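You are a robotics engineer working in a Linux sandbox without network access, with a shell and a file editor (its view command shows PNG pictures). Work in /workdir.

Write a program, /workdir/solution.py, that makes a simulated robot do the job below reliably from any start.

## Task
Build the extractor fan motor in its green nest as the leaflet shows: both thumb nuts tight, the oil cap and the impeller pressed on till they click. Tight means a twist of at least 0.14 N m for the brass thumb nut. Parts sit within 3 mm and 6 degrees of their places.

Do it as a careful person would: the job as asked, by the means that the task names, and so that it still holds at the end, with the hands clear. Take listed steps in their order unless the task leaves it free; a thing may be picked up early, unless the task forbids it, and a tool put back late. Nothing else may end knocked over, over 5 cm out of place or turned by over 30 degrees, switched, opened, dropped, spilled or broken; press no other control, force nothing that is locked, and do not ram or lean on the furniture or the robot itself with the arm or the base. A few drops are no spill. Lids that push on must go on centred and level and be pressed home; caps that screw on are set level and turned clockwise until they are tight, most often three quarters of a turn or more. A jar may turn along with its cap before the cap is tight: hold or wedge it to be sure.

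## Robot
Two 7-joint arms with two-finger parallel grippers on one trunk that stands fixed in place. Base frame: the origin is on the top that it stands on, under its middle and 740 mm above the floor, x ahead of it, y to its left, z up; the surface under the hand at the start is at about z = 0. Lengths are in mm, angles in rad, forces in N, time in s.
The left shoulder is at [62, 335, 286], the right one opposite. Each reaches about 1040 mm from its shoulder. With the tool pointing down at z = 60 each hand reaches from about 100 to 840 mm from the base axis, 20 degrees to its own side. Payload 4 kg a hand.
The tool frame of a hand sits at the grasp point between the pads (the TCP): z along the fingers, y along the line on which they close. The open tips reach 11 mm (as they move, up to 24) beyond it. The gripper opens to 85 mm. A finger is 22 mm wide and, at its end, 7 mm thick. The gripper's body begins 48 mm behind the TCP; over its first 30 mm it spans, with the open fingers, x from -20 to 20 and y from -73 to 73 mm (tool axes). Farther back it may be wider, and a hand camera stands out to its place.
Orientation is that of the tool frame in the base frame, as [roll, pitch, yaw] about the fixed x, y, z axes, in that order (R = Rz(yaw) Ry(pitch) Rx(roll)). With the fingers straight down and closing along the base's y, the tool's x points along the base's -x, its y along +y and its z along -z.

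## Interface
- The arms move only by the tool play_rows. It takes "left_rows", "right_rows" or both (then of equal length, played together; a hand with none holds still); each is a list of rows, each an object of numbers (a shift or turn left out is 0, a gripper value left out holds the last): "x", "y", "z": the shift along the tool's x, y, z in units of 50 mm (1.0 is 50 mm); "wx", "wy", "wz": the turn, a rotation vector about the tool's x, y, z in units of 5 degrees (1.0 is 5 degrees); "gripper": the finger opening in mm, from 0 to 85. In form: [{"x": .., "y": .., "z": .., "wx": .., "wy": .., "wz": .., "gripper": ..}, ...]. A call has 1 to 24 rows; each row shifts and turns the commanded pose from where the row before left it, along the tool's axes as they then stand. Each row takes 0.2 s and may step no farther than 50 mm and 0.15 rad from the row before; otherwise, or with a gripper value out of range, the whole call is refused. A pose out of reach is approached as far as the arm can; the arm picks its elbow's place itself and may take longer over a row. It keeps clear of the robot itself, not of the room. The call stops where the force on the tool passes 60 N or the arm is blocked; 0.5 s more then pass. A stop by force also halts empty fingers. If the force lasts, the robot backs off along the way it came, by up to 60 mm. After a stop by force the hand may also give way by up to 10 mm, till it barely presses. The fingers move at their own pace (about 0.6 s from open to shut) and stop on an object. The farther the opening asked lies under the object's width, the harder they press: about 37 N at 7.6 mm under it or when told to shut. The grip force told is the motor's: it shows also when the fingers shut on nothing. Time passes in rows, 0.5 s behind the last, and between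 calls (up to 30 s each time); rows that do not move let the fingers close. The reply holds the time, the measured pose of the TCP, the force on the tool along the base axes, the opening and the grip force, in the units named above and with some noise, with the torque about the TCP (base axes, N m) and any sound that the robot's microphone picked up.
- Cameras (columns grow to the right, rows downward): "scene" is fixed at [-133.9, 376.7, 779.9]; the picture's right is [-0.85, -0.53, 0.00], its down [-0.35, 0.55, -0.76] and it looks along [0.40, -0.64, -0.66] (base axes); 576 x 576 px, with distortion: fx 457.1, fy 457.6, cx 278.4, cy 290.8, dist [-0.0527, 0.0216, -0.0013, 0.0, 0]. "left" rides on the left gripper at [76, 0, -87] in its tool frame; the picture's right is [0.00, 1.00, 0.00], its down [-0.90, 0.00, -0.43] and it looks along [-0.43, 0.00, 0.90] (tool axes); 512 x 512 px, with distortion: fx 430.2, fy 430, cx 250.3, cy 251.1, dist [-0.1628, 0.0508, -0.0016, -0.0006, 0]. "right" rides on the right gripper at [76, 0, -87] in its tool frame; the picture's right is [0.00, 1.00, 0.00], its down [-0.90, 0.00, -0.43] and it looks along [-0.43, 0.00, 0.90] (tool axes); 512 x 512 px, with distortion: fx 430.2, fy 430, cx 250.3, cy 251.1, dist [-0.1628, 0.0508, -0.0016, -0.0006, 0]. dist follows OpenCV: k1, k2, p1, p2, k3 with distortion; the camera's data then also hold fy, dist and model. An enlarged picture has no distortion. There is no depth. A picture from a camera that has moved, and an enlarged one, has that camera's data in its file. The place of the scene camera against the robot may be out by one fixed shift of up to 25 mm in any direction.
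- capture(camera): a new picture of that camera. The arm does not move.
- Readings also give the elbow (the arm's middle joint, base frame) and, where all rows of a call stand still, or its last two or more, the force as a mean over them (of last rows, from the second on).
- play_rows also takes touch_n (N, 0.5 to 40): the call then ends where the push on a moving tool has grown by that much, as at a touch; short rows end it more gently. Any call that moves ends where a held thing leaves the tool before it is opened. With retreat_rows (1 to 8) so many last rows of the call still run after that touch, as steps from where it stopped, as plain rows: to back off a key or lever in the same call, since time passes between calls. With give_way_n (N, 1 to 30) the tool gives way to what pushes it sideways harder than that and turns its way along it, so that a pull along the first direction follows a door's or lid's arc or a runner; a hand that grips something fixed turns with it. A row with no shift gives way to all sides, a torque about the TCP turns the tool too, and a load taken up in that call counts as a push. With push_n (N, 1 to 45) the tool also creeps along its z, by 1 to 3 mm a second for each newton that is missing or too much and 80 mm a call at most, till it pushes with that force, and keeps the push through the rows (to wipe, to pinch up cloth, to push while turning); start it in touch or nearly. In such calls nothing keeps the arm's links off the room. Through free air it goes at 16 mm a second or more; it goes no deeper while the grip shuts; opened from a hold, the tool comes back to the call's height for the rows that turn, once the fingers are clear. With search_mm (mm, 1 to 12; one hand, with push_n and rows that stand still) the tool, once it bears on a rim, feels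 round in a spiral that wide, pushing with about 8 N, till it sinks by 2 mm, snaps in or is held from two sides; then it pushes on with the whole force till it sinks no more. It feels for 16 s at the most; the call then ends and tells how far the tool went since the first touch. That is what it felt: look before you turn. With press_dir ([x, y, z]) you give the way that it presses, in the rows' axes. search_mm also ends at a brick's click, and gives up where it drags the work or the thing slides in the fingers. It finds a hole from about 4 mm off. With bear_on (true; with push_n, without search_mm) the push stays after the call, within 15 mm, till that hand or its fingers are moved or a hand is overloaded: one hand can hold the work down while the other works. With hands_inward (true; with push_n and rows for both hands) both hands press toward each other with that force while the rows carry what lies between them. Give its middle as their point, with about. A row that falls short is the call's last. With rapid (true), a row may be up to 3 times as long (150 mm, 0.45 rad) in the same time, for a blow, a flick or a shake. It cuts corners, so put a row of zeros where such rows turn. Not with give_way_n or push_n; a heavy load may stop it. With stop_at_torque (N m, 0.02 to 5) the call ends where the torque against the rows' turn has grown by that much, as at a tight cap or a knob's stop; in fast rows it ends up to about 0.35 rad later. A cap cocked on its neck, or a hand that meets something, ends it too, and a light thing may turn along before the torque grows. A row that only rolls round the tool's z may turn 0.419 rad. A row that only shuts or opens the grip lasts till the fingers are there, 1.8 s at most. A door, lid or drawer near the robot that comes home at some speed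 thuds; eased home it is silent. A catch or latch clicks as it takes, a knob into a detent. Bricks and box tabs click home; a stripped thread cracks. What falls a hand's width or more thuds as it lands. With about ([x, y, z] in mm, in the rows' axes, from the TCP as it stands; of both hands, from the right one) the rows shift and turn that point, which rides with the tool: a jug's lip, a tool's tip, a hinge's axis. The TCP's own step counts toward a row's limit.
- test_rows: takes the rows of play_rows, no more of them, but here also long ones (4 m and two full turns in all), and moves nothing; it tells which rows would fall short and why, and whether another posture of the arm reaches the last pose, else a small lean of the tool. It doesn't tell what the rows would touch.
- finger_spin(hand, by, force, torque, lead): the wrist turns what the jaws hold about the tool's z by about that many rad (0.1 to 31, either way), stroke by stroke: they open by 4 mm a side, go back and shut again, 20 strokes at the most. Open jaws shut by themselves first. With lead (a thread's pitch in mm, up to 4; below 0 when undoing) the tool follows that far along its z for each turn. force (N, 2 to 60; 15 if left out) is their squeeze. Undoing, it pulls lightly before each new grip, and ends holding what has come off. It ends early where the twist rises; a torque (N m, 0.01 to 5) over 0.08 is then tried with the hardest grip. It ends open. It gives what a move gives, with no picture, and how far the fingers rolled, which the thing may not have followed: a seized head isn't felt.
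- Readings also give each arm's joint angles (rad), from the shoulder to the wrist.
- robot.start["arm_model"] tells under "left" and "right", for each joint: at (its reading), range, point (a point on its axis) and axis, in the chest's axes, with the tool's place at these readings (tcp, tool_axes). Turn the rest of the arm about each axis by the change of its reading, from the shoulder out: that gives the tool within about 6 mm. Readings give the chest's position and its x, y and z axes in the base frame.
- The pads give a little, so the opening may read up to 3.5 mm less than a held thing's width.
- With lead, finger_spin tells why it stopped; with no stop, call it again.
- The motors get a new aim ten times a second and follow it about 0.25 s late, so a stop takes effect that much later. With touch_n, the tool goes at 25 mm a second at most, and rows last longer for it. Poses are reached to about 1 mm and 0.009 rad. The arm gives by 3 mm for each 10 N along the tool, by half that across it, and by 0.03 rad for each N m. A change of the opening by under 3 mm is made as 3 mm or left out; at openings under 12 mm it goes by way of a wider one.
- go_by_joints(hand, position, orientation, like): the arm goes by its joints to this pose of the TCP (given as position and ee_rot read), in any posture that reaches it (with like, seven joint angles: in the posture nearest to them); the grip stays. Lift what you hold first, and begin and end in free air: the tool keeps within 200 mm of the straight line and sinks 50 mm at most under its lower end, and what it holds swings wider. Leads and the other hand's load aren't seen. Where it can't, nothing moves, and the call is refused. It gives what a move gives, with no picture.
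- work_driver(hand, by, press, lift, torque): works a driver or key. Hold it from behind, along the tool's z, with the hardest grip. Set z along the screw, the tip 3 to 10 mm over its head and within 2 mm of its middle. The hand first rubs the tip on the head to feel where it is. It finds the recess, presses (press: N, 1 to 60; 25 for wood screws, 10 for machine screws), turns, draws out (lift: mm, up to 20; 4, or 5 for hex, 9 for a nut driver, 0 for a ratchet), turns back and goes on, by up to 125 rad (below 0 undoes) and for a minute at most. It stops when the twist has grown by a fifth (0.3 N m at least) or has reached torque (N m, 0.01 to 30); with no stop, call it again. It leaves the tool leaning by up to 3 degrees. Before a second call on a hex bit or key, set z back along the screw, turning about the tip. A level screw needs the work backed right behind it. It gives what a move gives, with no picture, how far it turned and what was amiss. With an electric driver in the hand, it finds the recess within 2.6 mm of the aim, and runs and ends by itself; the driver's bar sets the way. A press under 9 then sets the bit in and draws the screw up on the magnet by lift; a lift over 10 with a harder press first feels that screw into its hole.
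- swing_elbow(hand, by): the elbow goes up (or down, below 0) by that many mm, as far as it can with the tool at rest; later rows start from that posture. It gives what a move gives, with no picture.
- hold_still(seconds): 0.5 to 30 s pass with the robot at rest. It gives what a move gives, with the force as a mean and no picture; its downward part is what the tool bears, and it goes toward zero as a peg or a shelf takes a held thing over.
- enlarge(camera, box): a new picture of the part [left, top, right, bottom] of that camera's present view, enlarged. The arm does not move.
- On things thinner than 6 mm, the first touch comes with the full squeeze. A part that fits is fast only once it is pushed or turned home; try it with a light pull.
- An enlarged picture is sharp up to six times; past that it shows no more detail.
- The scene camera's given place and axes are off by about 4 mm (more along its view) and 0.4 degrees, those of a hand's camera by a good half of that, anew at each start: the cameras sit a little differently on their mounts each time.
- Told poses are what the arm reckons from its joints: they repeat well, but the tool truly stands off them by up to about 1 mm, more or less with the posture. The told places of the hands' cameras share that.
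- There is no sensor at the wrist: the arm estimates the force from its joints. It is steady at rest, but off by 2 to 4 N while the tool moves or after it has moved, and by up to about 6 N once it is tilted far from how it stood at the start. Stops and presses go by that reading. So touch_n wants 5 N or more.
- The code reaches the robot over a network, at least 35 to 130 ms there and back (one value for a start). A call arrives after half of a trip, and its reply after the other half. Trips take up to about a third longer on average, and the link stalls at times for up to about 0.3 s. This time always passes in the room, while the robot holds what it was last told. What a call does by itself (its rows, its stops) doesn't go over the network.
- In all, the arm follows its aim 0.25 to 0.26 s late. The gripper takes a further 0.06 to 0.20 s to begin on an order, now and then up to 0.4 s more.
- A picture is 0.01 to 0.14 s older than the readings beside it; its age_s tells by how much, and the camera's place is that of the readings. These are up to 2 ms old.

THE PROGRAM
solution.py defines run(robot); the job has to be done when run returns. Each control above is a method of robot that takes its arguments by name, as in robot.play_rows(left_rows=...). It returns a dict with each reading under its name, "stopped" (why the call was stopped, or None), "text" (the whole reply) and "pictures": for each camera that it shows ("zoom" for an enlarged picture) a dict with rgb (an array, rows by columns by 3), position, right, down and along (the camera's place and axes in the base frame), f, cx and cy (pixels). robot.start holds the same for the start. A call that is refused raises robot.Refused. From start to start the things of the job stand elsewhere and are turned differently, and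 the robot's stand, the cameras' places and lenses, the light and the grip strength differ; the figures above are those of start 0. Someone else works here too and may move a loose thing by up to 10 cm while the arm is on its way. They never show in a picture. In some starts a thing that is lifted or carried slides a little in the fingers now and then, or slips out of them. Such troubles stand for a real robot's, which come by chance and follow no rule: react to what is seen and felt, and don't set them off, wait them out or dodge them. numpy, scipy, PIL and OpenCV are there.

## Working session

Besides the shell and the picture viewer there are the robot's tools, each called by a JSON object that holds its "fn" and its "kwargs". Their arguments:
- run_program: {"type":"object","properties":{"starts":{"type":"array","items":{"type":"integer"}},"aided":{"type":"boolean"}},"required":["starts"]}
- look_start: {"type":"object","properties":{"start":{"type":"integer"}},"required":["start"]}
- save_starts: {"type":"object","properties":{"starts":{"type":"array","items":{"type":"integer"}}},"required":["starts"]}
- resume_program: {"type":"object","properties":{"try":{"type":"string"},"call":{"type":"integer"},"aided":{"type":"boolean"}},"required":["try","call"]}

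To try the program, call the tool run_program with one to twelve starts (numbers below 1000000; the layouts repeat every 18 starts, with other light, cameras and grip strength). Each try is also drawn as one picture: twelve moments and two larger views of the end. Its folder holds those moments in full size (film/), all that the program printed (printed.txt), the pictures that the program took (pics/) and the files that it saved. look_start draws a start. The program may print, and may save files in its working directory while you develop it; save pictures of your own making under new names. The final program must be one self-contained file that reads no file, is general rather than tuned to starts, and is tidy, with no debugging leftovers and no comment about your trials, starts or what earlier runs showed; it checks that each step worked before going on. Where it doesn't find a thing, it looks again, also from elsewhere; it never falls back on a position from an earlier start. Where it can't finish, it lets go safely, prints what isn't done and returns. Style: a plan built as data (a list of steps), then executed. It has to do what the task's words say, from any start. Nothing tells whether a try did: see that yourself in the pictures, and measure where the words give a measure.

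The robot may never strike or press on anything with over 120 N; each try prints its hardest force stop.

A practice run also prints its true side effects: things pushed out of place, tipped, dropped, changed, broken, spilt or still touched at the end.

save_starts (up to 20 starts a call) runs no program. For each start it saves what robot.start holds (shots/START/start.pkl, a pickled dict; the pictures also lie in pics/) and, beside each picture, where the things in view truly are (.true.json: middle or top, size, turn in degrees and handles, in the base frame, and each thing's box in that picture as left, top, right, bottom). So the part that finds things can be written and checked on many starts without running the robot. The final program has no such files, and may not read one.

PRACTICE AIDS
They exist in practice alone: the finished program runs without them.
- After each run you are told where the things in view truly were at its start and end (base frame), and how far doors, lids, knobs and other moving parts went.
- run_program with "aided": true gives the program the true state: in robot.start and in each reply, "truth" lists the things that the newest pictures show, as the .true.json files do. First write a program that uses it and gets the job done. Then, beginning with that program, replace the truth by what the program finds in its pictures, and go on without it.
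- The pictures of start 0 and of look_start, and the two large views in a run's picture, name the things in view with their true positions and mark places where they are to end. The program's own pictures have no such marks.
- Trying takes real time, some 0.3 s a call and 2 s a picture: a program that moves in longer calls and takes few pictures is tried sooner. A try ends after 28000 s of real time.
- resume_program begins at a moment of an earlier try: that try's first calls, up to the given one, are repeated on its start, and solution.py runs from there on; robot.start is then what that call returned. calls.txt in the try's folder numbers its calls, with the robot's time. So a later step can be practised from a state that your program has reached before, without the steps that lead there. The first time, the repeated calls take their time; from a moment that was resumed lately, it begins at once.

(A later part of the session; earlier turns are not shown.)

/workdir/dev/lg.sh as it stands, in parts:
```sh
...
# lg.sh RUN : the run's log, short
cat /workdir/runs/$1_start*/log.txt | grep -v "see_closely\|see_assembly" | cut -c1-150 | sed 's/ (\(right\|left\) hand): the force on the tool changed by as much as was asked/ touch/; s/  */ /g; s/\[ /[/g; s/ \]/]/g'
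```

```bash
cd /workdir; cat src/20_parts.py; cat src/40_arm.py
```

```text
# ---------------------------------------------------------------- the parts
# Each part's origin lies at its foot, on its axis. The nest's x runs along the studs, its y toward the posts.

STUD_X, STUD_TOP, SHAFT_TOP = 32.0, 71.0, 95.0


def nest_shape():
    solids = [box(-67.75, 67.75, -34.8, 59.65, 1.2, 8, uprights=False)]
    pocket = [(22.3, -15.25), (46.1, -15.25), (46.1, 15.25), (22.3, 15.25),
              (22.3, 9.5), (41, 9.5), (41, -9.5), (22.3, -9.5)]
    bolt = [(4.4 * math.sin(k * math.pi / 3), 4.4 * math.cos(k * math.pi / 3)) for k in range(6)]
    for side in (-1, 1):
        solids.append(Lathe([(0, 10), (4.95, 10), (4.95, 34.7), (0, 34.7)], side * 33, 36, plain=(1,)))
        solids.append(Prism([(side * x, y) for x, y in pocket], 10, 17.5))
        solids += [Prism(np.add(bolt, (side * 58, y)), 10, 12.5) for y in (-25, 50)]
    return Shape(solids, pitch=1.8)


def bracket_shape():
    solids = [Lathe([(6.4, 3), (8.85, 3), (8.85, 11.8), (7.3, 11.8), (6.4, 10.7)])]
    stud = [(0, 25.9), (2.4, 25.9), (2.4, 69.6), (1.5, STUD_TOP), (0, STUD_TOP)]
    for side in (-1, 1):
        solids += [box(side * 8.6, side * 39.85, -8.8, 8.8, 0.1, 9, uprights=False),
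                   Lathe([(0, 9), (6.92, 9), (6.92, 24.9), (6.23, 25.9), (0, 25.9)], side * STUD_X),
                   Lathe(stud, side * STUD_X, plain=(2,))]
    return Shape(solids, cores=[box(-9, 9, -8.8, 8.8, 0, 3)], pitch=1.2)


def core_shape():
    half = [(36.3, -20), (39, -17), (39, 42.6), (36.3, 45), (21, 45),
            (21, 40), (27, 40), (27, 30), (21, 30), (21, 20)]
    holes = [Lathe([(0, -0.4), (r, -0.4), (r, 0), (r, 16), (r, 16.4), (0, 16.4)], x, plain=(1, 4))
             for r, x in ((14.5, 0), (2.83, STUD_X), (2.83, -STUD_X))]
    return Shape([Prism(mirrored(half), 0, 16)], holes, pitch=1.5)


def coil_shape():
    solids = [Roller(14, y, z, 4) for y in (-7.7, 7.7) for z in (6.4, 27.8)]
    for side in (-1, 1):
        solids += [box(side * 18.26, side * 20.12, -12.6, 12.6, 0.3, 33.8),
                   box(side * 20.12, side * 26.27, -4.25, 4.25, 9.8, 23.2),
                   box(side * 17.95, side * 18.9, 15, 24.7, 14.5, 19, uprights=False)]
    return Shape(solids, cores=[box(-17, 17, -11, 11, 6, 28), box(-17, 17, -8, 8, 3, 31)], pitch=1.2)


def rotor_shape():
    return Shape([Lathe([(0, 0), (2, 0), (3, 1), (3, 17), (0, 17)], plain=(1, 3)),
                  Lathe([(0, 17), (11.5, 17), (13.05, 18.3), (13.05, 20), (13.95, 20), (13.95, 36), (13.05, 36),
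                         (13.05, 37.7), (11.5, 39), (0, 39)], plain=(3, 6)),
                  Lathe([(0, 39), (3, 39), (3, 94), (2, SHAFT_TOP), (0, SHAFT_TOP)])])


def bridge_shape():
    solids = [Lathe([(6.4, 14), (11.82, 14), (11.82, 27), (7.32, 27), (6.4, 26)])]
    for side in (-1, 1):
        solids += [Lathe([(2.95, 0), (7.9, 0), (7.9, 19), (2.95, 19)], side * STUD_X),
                   box(side * 9, side * 28, -6.55, 6.55, 11.8, 18.6, uprights=False)]
    return Shape(solids)


def impeller_shape():
    blade = np.array([(7.3, -3.5, 1.6), (22.1, -10.5, 1.6), (32.1, -14.2, 1.9), (41.15, -9, 4.1), (42.2, 0, 6.5),
                      (40.95, 10, 9.1), (32.7, 14.5, 11), (24.3, 12.4, 11.5), (7.2, 3.75, 11.2)])
    blades = [blade @ about_z(k * 2 * math.pi / 5).T for k in range(5)]
    hub = Lathe([(0, 0), (9, 0), (9, 12.7), (9, 22.4), (7.5, 24), (0, 24)], plain=(1,))
    return Shape([hub], lines=[pair for b in blades for pair in zip(b, b[1:])],
                 screens=[Prism(b[:, :2], 2, 11) for b in blades])


def ring_shape(*profile, plain=()):
    return Shape([Lathe(profile, plain=plain)], pitch=0.7)


@dataclass(eq=False)
class Grip:
    """Pads close on a width round point, along across (None: any way square to the axis); tips go bite beyond it."""
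    point: tuple
    width: float
    bite: float
    across: tuple = None
    soft: bool = False

    @property
    def shut(self):
        """The opening to ask for: a firm grip, or a light one on a soft thing."""
        return max(0.0, self.width - (3 if self.soft else 8))


@dataclass
class Tint:
    """Ranges of a colour against the table's: hue in degrees (0 is red, 90 yellow), the others as logarithms."""
    hue: tuple
    strength: tuple
    brightness: tuple

    def matches(self, red, green, blue):
        colour = math.degrees(math.atan2(green - blue, red - green)), math.hypot(green - blue, red - green), green
        ranges = self.hue, self.strength, self.brightness
        return all(low <= value <= high for value, (low, high) in zip(colour, ranges))


@dataclass(eq=False)
class Kind:
    """folds counts the like positions round the axis (0: round); rests are the tilts at which it can lie by itself;
    brass marks points whose colour tells the front from the back; a two-ended part is the same upside down."""
    name: str
    shape: Shape
    folds: int
    tint: Tint
    grips: tuple = ()
    rests: tuple = (0,)
    count: int = 1
    brass: list = None
    two_ended: bool = False

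    @property
    def size(self):
        return np.linalg.norm(self.shape.high - self.shape.low)

    def resting(self, fall):
        axes = turn([fall, 0, 0])
        middle = axes @ self.shape.middle
        return Pose((-middle[0], -middle[1], -(self.shape.edges[:, :3] @ axes[2]).min()) if fall else (0, 0, 0), axes)


GREY = Tint((-180, 180), (0, 0.13), (-0.8, 0.6))
SIDE, OVER = math.pi / 2, math.pi
X, Y, Z = (1, 0, 0), (0, 1, 0), (0, 0, 1)

NEST = Kind('nest', nest_shape(), 1, Tint((135, 180), (0.12, 0.7), (-1, 0)))
BLOCK = Kind('rotor block', Shape([box(-25, 25, -25, 25, 0, 20)], pitch=1.5), 4,
             Tint((35, 62), (0.2, 0.6), (-0.7, 0.1)))
BRACKET = Kind('studded bracket', bracket_shape(), 2, GREY,
               grips=(Grip((0, 0, 6), 17.9, 4, Y), Grip((STUD_X, 0, 19), 13.9, 6), Grip((-STUD_X, 0, 19), 13.9, 6),
                      Grip((0, 0, 5), 79.8, 3.5, X)),
               rests=(0, 1.68))
CORE = Kind('stator core', core_shape(), 1, GREY,
            grips=(Grip((0, 0, 9), 40, 6, Y), Grip((0, 10, 9), 78, 6, X), Grip((0, 5, 8), 16, 8, Z)),
            two_ended=True)
COIL = Kind('field coil', coil_shape(), 1, Tint((-160, -85), (0.16, 1.1), (-1.3, 0.2)),
            grips=(Grip((0, 0, 29), 40.1, 4.8, X), Grip((0, 0, 17), 52.5, 5, X), Grip((0, 0, 20), 23.6, 8, Y),
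                   Grip((0, 0, 17), 30, 6, Z)),
            rests=(0, SIDE), brass=[(x, y, 18) for x in (-18.5, 18.5) for y in (19, 21, 23)], two_ended=True)
ROTOR = Kind('rotor', rotor_shape(), 0, GREY, grips=(Grip((0, 0, 62), 6, 10), Grip((0, 0, 28), 28, 6)), rests=(SIDE,))
BRIDGE = Kind('bridge bracket', bridge_shape(), 2, GREY,
              grips=(Grip((0, 0, 21.5), 23.6, 5.5), Grip((0, 0, 11), 79.7, 5, X), Grip((0, 0, 20.5), 13, 4, Z)),
              rests=(0, SIDE, OVER))
IMPELLER = Kind('impeller', impeller_shape(), 5, GREY, grips=(Grip((0, 0, 18), 18, 4.5),), rests=(0, OVER))
BUSH = Kind('bronze bush',
            ring_shape((3.25, 0), (5.1, 0), (6.1, 1), (6.1, 9.1), (9, 9.1), (9, 16.65), (8.73, 17), (4.46, 17),
                       (3.25, 15.8)),
            0, Tint((35, 64), (0.25, 1), (-0.9, 0.5)),
            grips=(Grip((0, 0, 13.4), 17.9, 3.0), Grip((0, 0, 5), 12.2, 3), Grip((0, 0, 8.5), 17, 5, Z)),
            rests=(0, SIDE, 1.22, OVER), count=2)
SPACER = Kind('shaft spacer',
              ring_shape((3.35, 0), (5.75, 0), (6.02, 0.2), (6.02, 9.65), (5.75, 10), (4.17, 10), (3.35, 9.15)),
              0, Tint((-20, 22), (0.25, 1.5), (-1.8, -0.2)),
              grips=(Grip((0, 0, 6), 12, 4), Grip((0, 0, 5), 10, 4, Z)), rests=(0, SIDE), two_ended=True)
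FELT = Kind('felt ring',
            ring_shape((3.45, 0), (8.6, 0), (8.83, 0.2), (8.83, 7.55), (8.58, 8), (4.28, 8), (3.45, 7.1)),
            0, Tint((40, 125), (0.03, 0.2), (-0.15, 0.5)),
            grips=(Grip((0, 0, 4.5), 17.6, 2.8, soft=True), Grip((0, 0, 4), 8, 5, Z, soft=True)),
            rests=(0, SIDE), two_ended=True)
NUT = Kind('thumb nut',
           ring_shape((2.9, 0), (6, 0), (6, 8), (10.06, 8.2), (10.06, 19), (9.97, 19), (9.97, 19.6), (9.71, 20),
                      (3.15, 20), (2.9, 19.5), plain=(4, 5)),
           0, Tint((64, 98), (0.22, 1.1), (-0.7, 0.7)),
           grips=(Grip((0, 0, 15), 20, 4.5), Grip((0, 0, 4), 12, 3), Grip((0, 0, 10), 20, 5, Z)),
           rests=(0, SIDE, OVER), count=2)
CAP = Kind('oil cap',
           ring_shape((9.3, 0), (12.5, 0), (12.5, 18.7), (12.24, 19), (3.95, 19), (3.7, 18.7), (3.7, 17.3),
                      (9.3, 17.3)),
           0, Tint((-180, 180), (0, 0.13), (-1.8, -0.4)),
           grips=(Grip((0, 0, 12.5), 24.8, 5.5), Grip((0, 0, 9.5), 19, 6, Z)), rests=(0, SIDE, OVER))
SHAFT_END = Shape([Lathe([(0, 80), (3, 80), (3, 94), (2, SHAFT_TOP), (0, SHAFT_TOP)], plain=(1,))], pitch=0.3)
KINDS = (NEST, BLOCK, CORE, IMPELLER, COIL, BRACKET, BRIDGE, ROTOR, CAP, NUT, BUSH, FELT, SPACER)


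# ---------------------------------------------------------------- the gripper, in tool axes
# Blocks are (x0, x1, y0, y1, z0, z1).

BODY = [(-20, 20, -45, 45, -78, -48), (-53, 100, -40, 40, -120, -76), (-48, 86, -48, 48, -175, -120),
        (-50, 50, -60, 60, -360, -175)]


def tip_reach(opening):
    """How far the finger tips stand out beyond the TCP."""
    return 24.3 - 57.15 + math.sqrt(57.15 ** 2 - (opening / 2 - 5.9) ** 2)


def finger_blocks(narrow, wide):
    """The room that the pads, their backs, the knuckles and the links take between two openings."""
    a, b, far, near = narrow / 2, wide / 2, tip_reach(narrow), tip_reach(wide)
    one = [(-11, 11, a, b + 7, near - 37.5, far), (-8, 8, a + 6, b + 13.5, near - 45, far - 6.5),
           (-17.5, 17.5, a, b + 18, near - 56, far - 39), (-13.5, 13.5, a + 14, b + 33, near - 62, far - 43),
           (-20, 20, min(a, 8), max(b + 33, 62), -80, far - 56)]
    return one + [(x0, x1, -y1, -y0, z0, z1) for x0, x1, y0, y1, z0, z1 in one]


@lru_cache(maxsize=32)
def fingers_shape(opening):
    grown = np.array(finger_blocks(opening, opening)) + 0.5 * np.array([-1, 1, -1, 1, -1, 1])
    return Shape([box(*block) for block in grown])


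def pads_shape(opening):
    """The edges of the two pads that the hand's own camera sees."""
    tip, lines = tip_reach(opening), []
    for side in (-1, 1):
        face, seam, back = (side * (opening / 2 + d) for d in (0.2, 1.75, 6.87))
        root = tip - 37.55
        lines += [((11, back, root + 1), (11, back, tip - 5)), ((11, seam, root + 1), (11, seam, tip - 5)),
                  ((11, seam, root), (11, back, root)), ((10, seam, root), (7, seam, root)),
                  ((-11, face, tip - 5), (-11, face, root + 4)), ((-7, face, tip), (7, face, tip))]
    return Shape([], lines=lines, pitch=0.6)


# ---------------------------------------------------------------- an arm

FINGERS_DOWN = np.diag([1.0, -1.0, -1.0])
UPPER_ARM, FOREARM, HAND = 420.8, 314.3, 309.5
OPEN = 85.0
PARKED = {'left': (-0.2, 250, 390), 'right': (-1.1, 300, 350)}
FARTHEST_ACROSS = {'left': 430, 'right': 120}


class Trouble(Exception):
    """Something went otherwise than planned."""


class Arm:
    """Moves one arm and takes the pictures of its camera. tool is its measured pose, aim the commanded one."""

    def __init__(self, robot, side):
        self.robot, self.side, start = robot, side, robot.start
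        self.outward = 1 if side == 'left' else -1
        self.shoulder = np.add(start['chest position'], [*start['arm_model'][side]['point'][0][:2], 0])
        self.heard = ''
        self.read(start)
        self.aim, self.mount = self.tool, Pose()
        self.lens = View(start['pictures'][side])
        self.lens.camera = self.tool.inverse() @ self.lens.camera

    def read(self, reply):
        position, angles, self.width, self.joints = (
            reply[f'{self.side}_{name}'] for name in ('position', 'ee_rot', 'grip_width', 'joint angles'))
        self.heard += str(reply.get('heard', ''))
        self.tool = Pose(position, Rotation.from_euler('xyz', angles).as_matrix())
        return reply

    def send(self, control, **arguments):
        try:
            return getattr(self.robot, control)(**arguments)
        except self.robot.Refused as refusal:
            raise Trouble(f'{control} was refused: {refusal}') from None

    def call(self, control, **arguments):
        """Runs one of the robot's own routines with this hand."""
        reply = self.read(self.send(control, hand=self.side, **arguments))
        self.aim = self.tool
        return reply

    def play(self, rows, **options):
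        return self.read(self.send('play_rows', **{f'{self.side}_rows': rows}, **options))

    def unhindered(self, reply):
        if reply['stopped']:
            raise Trouble(f'the {self.side} arm was stopped: {reply["stopped"]}')

    def refresh(self):
        self.read(self.send('hold_still', seconds=0.5))
        self.aim = self.tool

    def follow(self, poses, stride=48.0, twist=0.145, opening=None, **options):
        """Goes through the poses in straight lines, by stride mm and twist rad a row at most."""
        rows, at = [], self.aim
        for pose in poses:
            shift, rotation = pose.p - at.p, turn_of(at.R.T @ pose.R)
            if np.linalg.norm(shift) + np.linalg.norm(rotation) < 1e-3 and pose is not poses[-1]:
                continue
            n = max(1, math.ceil(np.linalg.norm(shift) / stride), math.ceil(np.linalg.norm(rotation) / twist))
            for k in range(n):
                steps = [*(shift @ at.R @ turn(rotation * k / n) / 50), *(np.degrees(rotation) / 5)]
                rows.append({name: float(step / n) for name, step in zip(('x', 'y', 'z', 'wx', 'wy', 'wz'), steps)})
            at = pose
        if opening is not None:
            rows[0]['gripper'] = float(min(opening, OPEN))
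        if np.linalg.norm(at.p - self.aim.p) > 12 and not options:
            rows += [{}] * 2
        for first in range(0, len(rows), 24):
            reply = self.play(rows[first:first + 24], **options)
            if reply['stopped']:
                break
        off = self.tool.p - at.p
        trust = 1.0 if reply['stopped'] or np.linalg.norm(off) > 1.2 else 0.55
        self.aim = Pose(at.p + trust * off, at.R @ turn(trust * turn_of(at.R.T @ self.tool.R)))
        return reply

    def go(self, *poses, **options):
        """A move through free air, which has to arrive."""
        for way, allowed in ((poses, 1.5), (poses[-1:], 3.0)):
            self.unhindered(self.follow(way, **options))
            miss = self.tool.inverse() @ poses[-1]
            miss = max(np.linalg.norm(miss.p), 120 * np.linalg.norm(turn_of(miss.R)))
            if miss < allowed:
                return
            if miss > 25:
                break
        raise Trouble(f'the {self.side} arm fell short of its aim')

    def push(self, force, rows=6, **options):
        """Presses straight down with that force."""
        reply = self.play([{}] * rows, push_n=force, press_dir=[float(c) for c in -self.tool.R[2]], **options)
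        self.aim = self.tool
        return reply

    def roll(self, by, opening=None):
        """Sets the fingers, if asked, and then turns the tool about its own axis."""
        n = math.ceil(abs(by) / 0.41) or 1
        fingers = [] if opening is None else [{'gripper': float(opening)}]
        reply = self.play(fingers + [{'wz': math.degrees(by / n) / 5}] * n)
        self.aim = self.tool
        self.unhindered(reply)

    def set_fingers(self, opening):
        return self.play([{'gripper': float(np.clip(opening, 0, OPEN))}])

    def posture(self, tool):
        """Bearing and distance of the wrist from the shoulder, height of the TCP, lean (two) and spin of the tool."""
        wrist = tool.p - HAND * tool.R[:, 2] - self.shoulder
        bearing = math.atan2(wrist[1], wrist[0])
        axes = about_z(-bearing) @ tool.R
        lean = swing(-UP, axes[:, 2])
        across = lean.T @ axes[:, 0]
        spin = math.atan2(across[1], across[0])
        return np.array([bearing, math.hypot(*wrist[:2]), tool.p[2], *turn_of(lean)[:2], spin])

    def tool_at(self, bearing, distance, height, lean_x=0.0, lean_y=0.0, spin=0.0):
        axes = about_z(bearing) @ turn([lean_x, lean_y, 0]) @ about_z(spin) @ FINGERS_DOWN
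        x, y, _ = self.shoulder + distance * about_z(bearing)[:, 0] + HAND * axes[:, 2]
        return Pose((x, y, height), axes)

    def upright(self, place, spin=0.0):
        """The tool's pose at a place, with the fingers straight down."""
        return self.tool_at(*self.posture(Pose(place, FINGERS_DOWN))[:3], spin=spin)

    def angles(self, tool):
        """With the elbow up: the arm's bearing, the elbow's bend, the forearm's pitch and the tool's spin."""
        bearing, distance, height, _, _, spin = self.posture(tool)
        rise = height - HAND * tool.R[2, 2] - self.shoulder[2]
        fold = (distance ** 2 + rise ** 2 - UPPER_ARM ** 2 - FOREARM ** 2) / (2 * UPPER_ARM * FOREARM)
        bend = math.acos(min(1.0, max(-1.0, fold)))
        pitch = math.atan2(distance, rise) + math.atan2(UPPER_ARM * math.sin(bend), FOREARM + UPPER_ARM * fold)
        return bearing, bend, pitch, spin

    def reaches(self, tool):
        """Whether the arm gets there with its elbow up and its joints clear of their stops, short of the parked arm."""
        bearing, bend, pitch, spin = self.angles(tool)
        if max(-self.outward * (tool.p[1] - back * tool.R[1, 2]) for back in (0, HAND)) > FARTHEST_ACROSS[self.side]:
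            return False
        if not (0.45 < bend < 2.49 and -1.3 < self.outward * bearing < 1.9 and abs(spin) < 2.6):
            return False
        along = tool.R[:, 2] @ about_z(bearing) @ about_y(pitch)
        return along[2] > math.cos(1.9) and along[0] > -0.1

    def swing_to(self, tool):
        """Goes by the joints to a pose high over the table, so that the elbow keeps up and in line."""
        bearing, bend, pitch, spin = self.angles(tool)
        like = [-self.outward * bearing, pitch - bend, 0, bend, 0, math.pi - pitch, -self.outward * spin]
        self.call('go_by_joints', position=tool.p.tolist(), like=[float(angle) for angle in like],
                  orientation=Rotation.from_matrix(tool.R).as_euler('xyz').tolist())

    def raised_to(self, tool, height):
        """The tool at that height or, where the arm does not reach so high, as far up as it does."""
        poses = (tool.raised(z - tool.p[2]) for z in np.arange(height, tool.p[2], -10))
        return next(filter(self.reaches, poses), tool.raised(height - tool.p[2]))

    def route(self, goal, stride):
        """Poses from the present one round the shoulder to the goal, two for each row of that stride."""
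        a, b = self.posture(self.aim), self.posture(goal)
        a[5] += 2 * math.pi * round((-self.outward * self.joints[6] - a[5]) / (2 * math.pi))
        fine = [self.tool_at(*(a + (b - a) * share)) for share in np.linspace(0, 1, 21)]
        rows = max(max(np.linalg.norm(q.p - p.p) / (stride - 1), np.linalg.norm(turn_of(p.R.T @ q.R)) / 0.14)
                   for p, q in zip(fine, fine[1:])) * 20
        return [self.tool_at(*(a + (b - a) * share)) for share in np.linspace(0, 1, 2 * math.ceil(rows) + 1)]

    @property
    def askew(self):
        """Whether the elbow has swung aside."""
        return abs(self.joints[2]) > 0.4

    def raise_elbow(self):
        if self.askew:
            self.call('swing_elbow', by=200.0)

    def picture(self, box):
        picture = self.send('enlarge', camera=self.side, box=[int(edge) for edge in box])['pictures']['zoom']
        return View(picture, self.mount, [(fingers_shape(round(self.width, 1)), self.tool)])

    def look_at(self, points, border=8):
        """An enlarged picture that takes in the points."""
        camera = self.tool @ self.lens.camera @ self.mount
        pixels = self.lens.project((self.lens.camera @ camera.inverse())(points))
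        low, high, full = pixels.min(0), pixels.max(0), self.lens.size[0]
        size = np.clip((high - low).max() + 2 * border, full / 5, full)
        corner = np.clip((low + high - size) / 2, 0, full - size)
        return self.picture([*corner, *(corner + size)])

    def calibrate(self):
        """Finds how the camera really sits, from where it sees the open pads; tells whether it could."""
        pads = pads_shape(self.width)
        views = [self.look_at(self.tool(pads.edges[side * pads.edges[:, 1] > 0, :3]), 20) for side in (-1, 1)]
        for view in views:
            view.covers = []
        camera = views[0].camera
        seen = best(fit(pads, self.tool.shifted(camera.R[:, 2] * depth), views, slack=5.0, tilt=0.006, spin=0.006,
                        span=8.0, pivot=self.lens.camera.p) for depth in np.arange(-12, 13, 3))
        if seen.score > 0.7:
            self.mount = self.mount @ camera.inverse() @ self.tool @ seen.pose.inverse() @ camera
        return seen.score > 0.7
```

```bash
cd /workdir; for d in runs/0[234]*_start*; do [ -f $d/log.txt ] || continue; l=$(grep "confirm impeller score" $d/log.txt | head -1 | sed 's/.*turned//; s/at.*//'); p=$(awk '/^press impeller/{f=1} f&&/t=/{printf "%s | ", $0} /^confirm impeller/{f=0}' $d/log.txt | sed 's/(right hand)//g; s/(left hand)//g; s/the force on the tool changed by as much as was asked/touch/g'); [ -n "$l" ] && echo "$(basename $d) $l $p"; done | cut -c1-150
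```

```text
026_start14  [-0.2  -0.15  0.14]    t=633.4 heard: snap | 
030_start21  [-0.08 -0.19  0.16]    t=871.2 heard: snap | 
030_start24  [-0.06  0.02 -0.  ]    t=787.9 heard: snap | 
033_start24  [-0.1   0.05 -0.08]    t=1247.0 heard: snap | 
034_start100  [ 0.1   0.08 -0.03]    t=685.7 heard: snap | 
034_start101  [ 0.08 -0.02  0.12]    t=750.9 row 5 : touch |   t=756.0 heard: snap | 
034_start102  [-0.03 -0.04  0.02]    t=767.6 row 5 : touch |   t=770.2 heard: snap | 
034_start103  [-0.04 -0.05  0.14]    t=713.4 row 5 : touch |   t=718.5 heard: snap | 
034_start104  [-0.13 -0.03  0.08]    t=618.4 row 5 : touch |   t=623.5 heard: snap | 
034_start105  [-0.05  0.06 -0.05]    t=855.1 row 5 : touch |   t=857.7 heard: snap | 
034_start106  [-0.23 -0.14  0.19]    t=730.5 row 5 : touch |   t=733.0 heard: snap | 
034_start107  [ 0.   -0.25  0.02]    t=702.5 row 5 : touch |   t=705.1 heard: snap | 
034_start112  [ 0.2  -0.06  0.15]    t=696.9 row 5 : touch |   t=699.5 heard: snap | 
034_start113  [0.06 0.11 0.17]    t=763.7 heard: snap | 
034_start115  [-0.12  0.01  0.  ]    t=685.2 row 5 : touch |   t=687.8 heard: snap | 
034_start117  [-0.1  -0.05 -0.24]    t=685.2 heard: snap | 
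037_start108  [-0.09  0.04  0.05]    t=704.0 heard: snap | 
037_start109  [-0.06  0.04 -0.06]    t=757.0 row 5 : touch |   t=762.2 heard: snap | 
037_start110  [-0.24 -0.18 -0.02]    t=790.2 row 5 : touch |   t=795.5 heard: snap | 
037_start111  [-0.2   0.12 -0.12]    t=727.5 row 5 : touch |   t=730.1 heard: snap | 
037_start116  [0.06 0.   0.09]    t=657.0 heard: snap | 
037_start123  [ 0.04 -0.2  -0.27]    t=1422.1 row 5 : touch |   t=1427.2 heard: snap | 
037_start125  [-0.24  0.05 -0.14]    t=696.1 row 5 : touch |   t=698.7 heard: snap | 
037_start131  [0.01 0.05 0.74]    t=759.6 row 5 : touch |   t=762.2 heard: snap | 
037_start142  [-0.06  0.26 -0.08]    t=730.7 row 5 : touch |   t=733.3 heard: snap | 
040_start114  [-0.14 -0.03  0.08]    t=802.3 row 5 : touch |   t=807.4 heard: snap | 
040_start136  [-0.01 -0.09  0.31]    t=699.0 heard: snap | 
040_start141  [-0.05  0.13  0.48]    t=808.8 row 5 : touch |   t=814.0 heard: snap | 
040_start200  [ 0.01 -0.01  0.13]    t=718.0 heard: snap | 
040_start201  [-0.14  0.01  0.08]    t=730.2 row 5 : touch |   t=735.4 heard: snap | 
040_start202  [-0.07  0.    0.06]    t=794.8 row 5 : touch |   t=797.4 heard: snap | 
040_start203  [-0.09 -0.02 -0.1 ]    t=784.7 row 5 : touch |   t=789.8 heard: snap | 
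040_start204  [-0.07 -0.02 -0.03]    t=965.1 row 5 : touch |   t=970.3 heard: snap | 
040_start205  [ 0.29 -0.19  0.13]    t=945.6 row 5 : touch |   t=948.2 heard: snap | 
040_start206  [-0.18  0.04  0.29]    t=646.8 row 5 : touch |   t=651.9 heard: snap | 
040_start207  [-0.08 -0.03  0.13]    t=770.5 row 5 : touch |   t=773.2 heard: snap | 
040_start209  [ 0.1  -0.1   0.38]    t=1276.7 row 5 : touch |   t=1282.0 heard: snap | 
041_start300  [0.12 0.08 0.1 ]    t=779.6 row 5 : touch |   t=784.9 heard: snap | 
041_start301  [-0.03  0.11 -0.44]    t=738.3 heard: snap | 
041_start303  [-0.05  0.1   0.14]    t=815.6 row 5 : touch |   t=820.9 heard: snap | 
041_start304  [-0.1  -0.01  0.02]    t=703.7 heard: snap | 
041_start305  [-0.05 -0.15 -0.07]    t=766.0 row 5 : touch |   t=768.6 heard: snap | 
041_start306  [-0.14  0.02  0.13]    t=715.1 row 5 : touch |   t=717.7 heard: snap | 
041_start307  [-0.18 -0.19  0.  ]    t=1483.5 row 5 : touch |   t=1486.1 heard: snap | 
041_start308  [-0.01 -0.04  0.05]    t=733.0 heard: snap | 
041_start317  [0.02 0.02 0.02]    t=778.7 heard: snap | 
041_start318  [-0.18 -0.08  0.15]    t=734.2 row 5 : touch |   t=736.8 heard: snap | 
044_start307  [-0.16 -0.21 -0.08]    t=1009.6 heard: snap | 
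044_start401  [-0.22 -0.1   0.03]    t=962.8 row 5 : touch |   t=965.4 heard: snap | 
044_start402  [-0.11 -0.06  0.05]    t=706.1 row 5 : touch |   t=711.2 heard: snap | 
044_start403  [0.04 0.21 0.  ]    t=723.1 row 5 : touch |   t=725.6 heard: snap | 
044_start404  [ 0.15 -0.03 -0.2 ]    t=685.8 heard: snap | 
044_start405  [-0.11 -0.15  0.14]    t=813.4 row 5 : touch |   t=816.0 heard: snap | 
044_start407  [-0.12 -0.21  4.76]    t=729.9 row 5 : touch |   t=732.4 heard: snap | 
044_start408  [ 0.11  0.04 -0.04]    t=780.5 row 5 : touch |   t=783.1 heard: snap | 
044_start409  [-0.09 -0.01  0.07]    t=711.1 row 5 : touch |   t=713.6 heard: snap | 
044_start411  [-0.   -0.23  0.04]    t=779.5 heard: snap | 
044_start415  [-0.18  0.07 -0.09]    t=781.2 heard: snap | 
044_start418  [-0.16 -0.02  0.09]    t=762.2 row 5 : touch |   t=764.8 heard: snap | 
```

```bash
cd /workdir; cat src/50_grasping.py
```

```text
# ---------------------------------------------------------------- choosing how to take hold

LEANS = np.radians([0, 10, -10, 18, -18, 26, -26, 35, -35, 45, -45, 55, -55])
LEAST_ROOM, TIP_GAP = 0.8, 8.0


def clearance(tool, blocks, points):
    """The least gap between blocks that ride with the tool and some points; below 0 if one is inside."""
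    local = tool.inverse()(points).astype(np.float32)
    local = local[(np.abs(local[:, :2]) < 125).all(1)]
    gap = 25.0
    for low, high in np.array(blocks, np.float32).reshape(-1, 3, 2).transpose(0, 2, 1):
        gap = np.maximum(low - local, local - high).max(1).min(initial=gap)
    return float(gap)


def lowest(tool, blocks):
    """The height of the blocks' lowest corner."""
    return tool.p[2] + (np.reshape(blocks, (-1, 3, 2)) * tool.R[2][:, None]).min(2).sum(1).min()


@dataclass
class Hold:
    """A way for an arm to hold a thing: held is the thing's pose in the tool's axes."""
    arm: Arm
    kind: Kind
    grip: Grip
    held: Pose
    opening: float = OPEN
    tilt_at_pick: float = 0.0

    @property
    def lean(self):
        return math.acos(np.clip(-self.held.R[2, 2], -1, 1))

    @property
    def likeness(self):
        """The same for holds that differ only in how a round thing is turned."""
        turned = self.held.R if self.kind.folds else self.held.R[:, 2]
        return self.arm, self.grip, round(self.held.p[0]), *turned.round(2).ravel()

    @property
    def pose(self):
        return self.arm.tool @ self.held

    @property
    def on_something(self):
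        return self.arm.width > self.grip.shut + 1.0

    @property
    def as_planned(self):
        return self.on_something and -3.8 < self.arm.width - self.grip.width < 1.8

    def slid_poses(self):
        """Poses that the thing may have taken by sliding down or swinging between the pads."""
        pivot = Pose(self.pose(self.grip.point), self.arm.tool.R)
        return [(pivot @ Pose(R=about_y(angle)) @ pivot.inverse() @ self.pose).raised(-drop)
                for angle in (0, -0.15, 0.15, -0.35, 0.35) for drop in (0, 4, 8, 12)]

    @property
    def squashed(self):
        """The thing's shape and its distortion: a soft thing is only as wide as the gap between the pads."""
        share = min(1.0, (self.arm.width + 0.1) / self.grip.width) if self.grip.soft else 1.0
        return self.kind.shape, Pose(R=self.held.R.T @ np.diag([1, share, 1]) @ self.held.R)

    def tool_for(self, pose):
        return pose @ self.held.inverse()

    def room(self, pose, points, opening):
        """How much room the hand has with the thing at that pose; below 0 where it can't be there."""
        tool, fingers = self.tool_for(pose), finger_blocks(self.grip.width, min(opening, OPEN))
        if not (self.arm.reaches(tool) and self.arm.reaches(tool.raised(80))):
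            return -math.inf
        if lowest(tool, fingers) < 0.5 or lowest(tool, BODY) < 10:
            return -math.inf
        return min(clearance(tool, fingers, points), clearance(tool, BODY, points) - 4)

    def strain(self, pose):
        """A measure of how awkward the arm stands with the thing at that pose."""
        _, distance, _, lean_x, lean_y, spin = self.arm.posture(self.tool_for(pose))
        return (5 * math.hypot(lean_x, lean_y) + 0.25 * spin ** 2
                + max(0, 275 - distance) / 15 + max(0, distance - 520) / 60)


def tool_poses(thing, grip):
    """The poses of the tool from which its pads close on the grip."""
    axis, point = thing.pose.R[:, 2], thing.pose(grip.point)
    level = abs(axis[2]) > 0.9
    if grip.across is not None:
        closings = [side * thing.pose.R @ grip.across for side in (-1, 1)]
    elif level:
        closings = [thing.pose.R @ about_z(k * math.pi / 12)[:, 0] for k in range(24)]
    else:
        closings = [turn(axis * roll) @ unit(np.cross(axis, UP)) * side for side in (-1, 1) for roll in (0, -0.3, 0.3)]
    pads = finger_blocks(grip.width, grip.width)
    for closing in (c for c in closings if abs(c[2]) < 0.6):
        down = -np.sign(axis[2]) * axis if level else unit(closing * closing[2] - UP)
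        for lean in LEANS:
            along = turn(closing * lean) @ down
            axes = np.column_stack([np.cross(closing, along), closing, along])
            at_corner = np.clip(-15 * lean, -6.5, 6.5)
            for aside in (at_corner,) if level else (0, -4, 4, -7.5, 7.5):
                tool = Pose(point - axes @ [aside, 0, tip_reach(grip.width) - grip.bite], axes)
                yield tool.raised(np.clip(1.5 - lowest(tool, pads), 0, 3))


def ways_to_pick(thing, arms, bench, most_lean=math.pi):
    """(cost, hold) for each way to take the thing from where it lies, the best first."""
    points, ways = bench.obstacles(thing.middle, without=thing), []
    for rank, grip in enumerate(thing.kind.grips):
        for tool in tool_poses(thing, grip):
            if -tool.R[:, 2] @ thing.pose.R[:, 2] < math.cos(most_lean) - 1e-3:
                continue
            reaching = [arm for arm in arms if arm.reaches(tool)]
            own = finger_blocks(grip.width + 2, min(grip.width + 12, OPEN)) + BODY
            if not reaching or clearance(tool, own, thing.cloud) < 0.1:
                continue
            for arm in reaching:
                hold = Hold(arm, thing.kind, grip, tool.inverse() @ thing.pose, min(grip.width + 12, OPEN))
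                room = hold.room(thing.pose, points, hold.opening)
                if room < 4:
                    hold.opening = min(grip.width + 6, OPEN)
                    room = hold.room(thing.pose, points, hold.opening) - 0.01
                    room = min(room, 4)
                if room > LEAST_ROOM:
                    off_middle, preference = abs(hold.held(grip.point)[0]), rank + arms.index(arm)
                    ways.append((hold.strain(thing.pose) + 10 / room + off_middle / 5 + 3 * preference, hold))
    return sorted(ways, key=lambda way: way[0])


def ways_down(hold, poses, points):
    """(cost, pose) for those of the poses in which the hand can leave the held thing, the best first."""
    rooms = ((hold.room(pose, points, hold.grip.width + 4), pose) for pose in poses)
    ways = [(hold.strain(pose) + 8 / room, pose) for room, pose in rooms if room > LEAST_ROOM]
    return sorted(ways, key=lambda way: way[0])


def like_poses(kind, pose):
    turns = kind.folds or 24
    return [pose @ standing(0, 0, 0, k * 2 * math.pi / turns) for k in range(turns)]


def way_to_seat(thing, seat, most_lean, arms, bench):
    """The best (hold, pose at the seat) that takes the thing there in one go; None if there is none."""
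    points, found, tried = bench.obstacles(seat.p, without=thing), [], set()
    for cost, hold in ways_to_pick(thing, arms, bench, most_lean):
        if hold.likeness not in tried and cost < min((way[0] for way in found), default=math.inf):
            tried.add(hold.likeness)
            found += [(cost + more, hold, pose) for more, pose in ways_down(hold, like_poses(thing.kind, seat), points)]
    return min(found, key=lambda way: way[0])[1:] if found else None


def rest_poses(hold, fall, spot):
    """Poses, turned every way, in which to let the thing go over a spot so that it rests at that tilt."""
    kind, (_, closing, along) = hold.kind, hold.held.R
    aside = (0, -np.sign(along[1]), 0) if kind.folds else unit(along * (-1, -1, 0))
    up = unit(math.cos(fall) * UP + math.sin(fall) * np.array(aside))
    if abs(up @ closing) > 0.3 or up @ along > -0.5:
        return
    pads = finger_blocks(hold.grip.width, hold.grip.width + 4)
    for k in range(16):
        axes = about_z(k * math.pi / 8) @ swing(up, UP)
        pose = Pose([*(spot - axes @ kind.shape.middle)[:2], -(kind.shape.cloud @ axes[2]).min()], axes)
        yield pose.raised(np.clip(1.5 - lowest(hold.tool_for(pose), pads), 0, 10))


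def ways_to_lay(thing, holds, bench, rests):
    """(hold, pose) for ways to lay the thing on a free spot in one of those rests: a few for each unlike hold."""
    spots, shape = bench.free_spots(thing.middle, thing), thing.kind.shape
    holds = {hold.likeness: hold for hold in holds[::-1]}.values()
    for fall, hold in itertools.product(rests, list(holds)[::-1]):
        roomy = [spot for spot in spots if 285 < apart(spot, hold.arm.shoulder) < 690]
        ways = []
        for rank, spot in enumerate(roomy[:48:6]):
            poses = [pose for pose in rest_poses(hold, fall, spot) if hold.arm.reaches(hold.tool_for(pose))]
            if poses and len(ways) < 16:
                points = bench.obstacles(spot, without=thing)
                poses = [pose for pose in poses if clearance(pose, [shape.block], points) > 12]
                ways += [(cost + 0.3 * rank, pose) for cost, pose in ways_down(hold, poses, points)]
        for _, pose in sorted(ways, key=lambda way: way[0])[:12]:
            yield hold, pose


def way_round(thing, direct, moves, arms, bench):
    """(hold, pose) for the first of so many moves over the table, after which the thing has a direct way."""
    holds, before = [hold for _, hold in ways_to_pick(thing, arms, bench)], thing.pose
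    rests = thing.kind.rests[:1] if moves == 1 else [fall for fall in thing.kind.rests if fall <= before.tilt + 0.5]
    for fall in rests:
        for hold, pose in list(itertools.islice(ways_to_lay(thing, holds, bench, [fall]), 36 // moves)):
            try:
                thing.pose = pose
                if direct(thing) if moves == 1 else way_round(thing, direct, moves - 1, arms, bench):
                    return hold, pose
            finally:
                thing.pose = before
    return None


def way_to_drag(thing, arms, bench, tried):
    """(arm, tool, shift) for finger tips that press on the thing's top and draw it out into the open; or None.

    The more drags were tried before, the less open a direction is taken.
    """
    cloud, points = thing.cloud, bench.obstacles(thing.middle, without=thing)
    beside, blocks = KDTree(points[points[:, 2] > cloud[:, 2].min() + 2]), finger_blocks(TIP_GAP, TIP_GAP) + BODY
    top = cloud[cloud[:, 2] > cloud[:, 2].max() - 0.6].mean(0)

    def freedom(shift):
        gaps = (beside.query(cloud + share * shift)[0].min() for share in np.linspace(0.1, 1, 10))
        return sum(math.log(0.5 + min(25, gap)) for gap in gaps)

    shifts = sorted((35 * about_z(k * math.pi / 6)[:, 0] for k in range(12)), key=freedom, reverse=True)
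    spins = (0, 0.5, -0.5, 1, -1, 1.5, -1.5, 2.2, -2.2)
    for shift, aside, arm, spin in itertools.product(np.roll(shifts[:7], -tried, axis=0), (0, -7, 7), arms, spins):
        tool = arm.upright(top + UP * tip_reach(TIP_GAP), spin) @ Pose((aside, TIP_GAP / 2 + 3, 0))
        way = [tool.shifted(share * shift) for share in np.linspace(0, 1, 5)]
        if all(arm.reaches(pose) and clearance(pose, blocks, points) > LEAST_ROOM for pose in way):
            return arm, tool, shift
    return None
```

```bash
cd /workdir; cat dev/ed.py; cat dev/e12.py; cat src/30_vision.py | sed -n 120,219p; sed -n 1,90p src/10_geometry.py
```

```text
def sub(p,a,b):
    p='/workdir/'+p; s=open(p).read(); assert a in s,(p,a); open(p,'w').write(s.replace(a,b,1))
def between(p,a,b,new):
    p='/workdir/'+p; s=open(p).read(); i=s.index(a); j=s.index(b,i) if b else len(s); open(p,'w').write(s[:i]+new+s[j:])
GEO,PARTS,VIS,FIND,ARM,GRASP,BUILD=['src/'+n+'.py' for n in('10_geometry','20_parts','30_vision','35_finding','40_arm','50_grasping','60_building')]

# ---- resume from a 'recover' checkpoint
import glob
def run(robot):
    t = robot.start['t']
    path, name = (('/workdir/runs/041_start302/state403.pkl', 'upper bush') if abs(t - 780.9) < 1.5 else ('/workdir/runs/041_start316/state299.pkl', 'second thumb nut'))
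    b = restore(robot, path); b.searched = []; b.bench.hunches = {k: [] for k in KINDS}
    step = next(s for s in PLAN if s.name == name)
    try:
        b.recover(step); log(np.array(b.active.joints))
        for s in PLAN[PLAN.index(step):PLAN.index(step) + 1]: b.carry_out(s)
        b.stand_down()
    except Exception:
        import traceback; log(traceback.format_exc()); _print('CRASH')
        light = cv2.resize(self.light, None, fx=1 / shrink, fy=1 / shrink, interpolation=cv2.INTER_AREA)
        field = cv2.GaussianBlur(edge_field(light), (0, 0), 0.8)
        pixels, normals = self.normals(points, directions)
        pixels = (pixels + 0.5) / shrink - 0.5
        r = int(span / size / shrink) + 1
        field = cv2.copyMakeBorder(field, r, r + 2, r, r + 2, cv2.BORDER_CONSTANT)
        pattern = np.zeros((light.shape[0] + 2, light.shape[1] + 2, 2), np.float32)
        i, j = np.round(pixels).astype(int).T
        np.add.at(pattern, (j, i), doubled(normals))
        scores = cv2.matchTemplate(field, pattern, cv2.TM_CCORR)
        return (np.array(cv2.minMaxLoc(scores)[3]) - r) * shrink


def disc(radius):
    return cv2.getStructuringElement(cv2.MORPH_ELLIPSE, (2 * radius + 1, 2 * radius + 1))


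def doubled(normals):
    """Directions as vectors of twice their angle, so that opposite ones are alike."""
    x, y = normals[..., 0], normals[..., 1]
    return np.stack([x * x - y * y, 2 * x * y], -1)


def edge_field(light):
    """Per pixel: the doubled direction of the edge there, of length 0 (none) to 1 (clear)."""
    dx, dy = (cv2.Sobel(light, cv2.CV_32F, *order, scale=0.25) for order in ((1, 0), (0, 1)))
    xx, yy, xy = (dx * dx).sum(2), (dy * dy).sum(2), (dx * dy).sum(2)
    return np.dstack([xx - yy, 2 * xy]) / (xx + yy + 0.07 ** 2)[..., None]


@dataclass
class Fit:
    pose: Pose
    score: float
    points: int = 0

    @property
    def evidence(self):
        """Grows with the edges that are found, and shrinks with those that are not."""
        return (self.score - 0.3) * self.points


def best(fits):
    return max(fits, key=lambda found: found.score)


def fit(bodies, pose, views, slack, tilt, spin, covers=(), span=0.0, pivot=None, rough=False):
    """Lays a model on the edges in the views, starting from pose and kept near it.

    bodies is a shape, or (shape, pose) pairs that move as one. slack (mm along the base axes),
    tilt and spin (rad) tell how far off the start may be; span (mm) first searches that far sideways,
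    and a rough start is first drawn to edges farther off.
    The score is the share of the model's edges that the pictures show.
    """
    bodies = [(bodies, Pose())] if isinstance(bodies, Shape) else bodies
    pivot = bodies[0][0].middle if pivot is None else np.array(pivot, float)
    stiffness = np.diag(1 / np.array([*np.broadcast_to(slack, 3), tilt, tilt, spin], float) ** 2)
    start = pose

    def edges():
        found = [(v, *v.visible([(s, pose @ p) for s, p in bodies], covers)) for v in views]
        local = pose.inverse()
        return [(v, local(points), directions @ pose.R) for v, points, directions in found if len(points) > 15]

    def step(rows):
        moved = np.append(pose(pivot) - start(pivot), turn_of(pose.R @ start.R.T))
        matrix, pull = stiffness.copy(), -stiffness @ moved
        for view, points, normals, offsets, weights in rows:
            local = (points - view.camera.p) @ view.camera.R
            across = np.column_stack([normals, -(normals * local[:, :2]).sum(1) / local[:, 2]])
            across = across @ view.camera.R.T * view.f / local[:, 2:]
            jacobian = np.hstack([across, np.cross(points - pose(pivot), across)])
            matrix += jacobian.T @ (jacobian * weights[:, None])
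            pull += jacobian.T @ (weights * offsets)
        change = np.linalg.solve(matrix, pull)
        R = turn(change[3:]) @ pose.R
        return Pose(pose(pivot) + change[:3] - R @ pivot, R)

    seen = edges()
    if not seen:
        return Fit(pose, 0.0)
    if span:
        marks = [(view, points.mean(0), view.lock(pose(points), directions @ pose.R.T, span))
                 for view, points, directions in seen]
        for _ in range(3):
            pose = step([(view, np.tile(pose(mark), (2, 1)), np.eye(2),
                          shift + view.project(start(mark)) - view.project(pose(mark)), np.ones(2))
                         for view, mark, shift in marks])
    for reaches in [(12, 12, 9, 9, 6, 6)] * rough + [(4, 4, 3, 3, 2), (2, 1.5, 1.5, 1, 1, 1)]:
        seen = edges()
        for reach in reaches:
            rows = []
            for view, points, directions in seen:
                wide = max(1.0, reach * min(1.0, 0.25 / view.pixel_size(pose(pivot))))
                offsets, sure, normals = view.nearest_edges(pose(points), directions @ pose.R.T, wide)
                weights = sure / (sure + 0.3) * min(1, 250 / len(points)) / (0.5 + wide ** 2)
                rows.append((view, pose(points), normals, offsets, weights))
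            pose = step(rows)
    sure = [view.nearest_edges(pose(points), directions @ pose.R.T, 1.3)[1] for view, points, directions in seen]
    return Fit(pose, float(np.concatenate(sure).mean()), sum(map(len, sure))) if sure else Fit(pose, 0.0)
# ---------------------------------------------------------------- geometry

UP = np.array([0.0, 0.0, 1.0])


def unit(v):
    v = np.asarray(v, float)
    return v / np.maximum(np.linalg.norm(v, axis=-1, keepdims=True), 1e-9)


def apart(a, b):
    """The distance between two places, as seen from above."""
    return math.hypot(a[0] - b[0], a[1] - b[1])


def turn(vector):
    return Rotation.from_rotvec(vector).as_matrix()


def turn_of(matrix):
    return Rotation.from_matrix(matrix).as_rotvec()


def about_y(angle):
    c, s = math.cos(angle), math.sin(angle)
    return np.array([[c, 0, s], [0, 1, 0], [-s, 0, c]])


def about_z(angle):
    c, s = math.cos(angle), math.sin(angle)
    return np.array([[c, -s, 0], [s, c, 0], [0, 0, 1]])


def swing(a, b):
    """The shortest turn that takes direction a to direction b."""
    axis = np.cross(a, b)
    if np.linalg.norm(axis) < 1e-6 and np.dot(a, b) < 0:
        axis = np.cross(a, [1.0, 0.3, 0.1])
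    return turn(unit(axis) * math.acos(np.clip(np.dot(a, b), -1, 1)))


def all_round(count):
    """Directions spread evenly over the sphere."""
    z, angle = np.linspace(1, -1, count), np.arange(count) * math.pi * (3 - math.sqrt(5))
    return np.column_stack([np.sqrt(1 - z * z) * np.cos(angle), np.sqrt(1 - z * z) * np.sin(angle), z])


class Pose:
    """A place p (mm) and axes R."""

    def __init__(self, p=(0, 0, 0), R=None):
        self.p = np.array(p, float)
        self.R = np.eye(3) if R is None else R

    def __matmul__(self, other):
        return Pose(self.R @ other.p + self.p, self.R @ other.R)

    def __call__(self, points):
        return np.asarray(points, float) @ self.R.T + self.p

    def inverse(self):
        back = np.linalg.inv(self.R)
        return Pose(-back @ self.p, back)

    def shifted(self, by):
        return Pose(self.p + by, self.R)

    def raised(self, by):
        return self.shifted(UP * by)

    @property
    def yaw(self):
        level = swing(self.R[:, 2], UP) @ self.R
        return math.atan2(level[1, 0], level[0, 0])

    @property
    def tilt(self):
        return math.acos(np.clip(self.R[2, 2], -1, 1))


def standing(x, y, z=0.0, yaw=0.0):
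    return Pose((x, y, z), about_z(yaw))


# ---------------------------------------------------------------- solids

def line_samples(a, b, pitch):
    a, b = np.array(a, float), np.array(b, float)
    n = max(1, round(np.linalg.norm(b - a) / pitch))
    share = (np.arange(n) + 0.5)[:, None] / n
```

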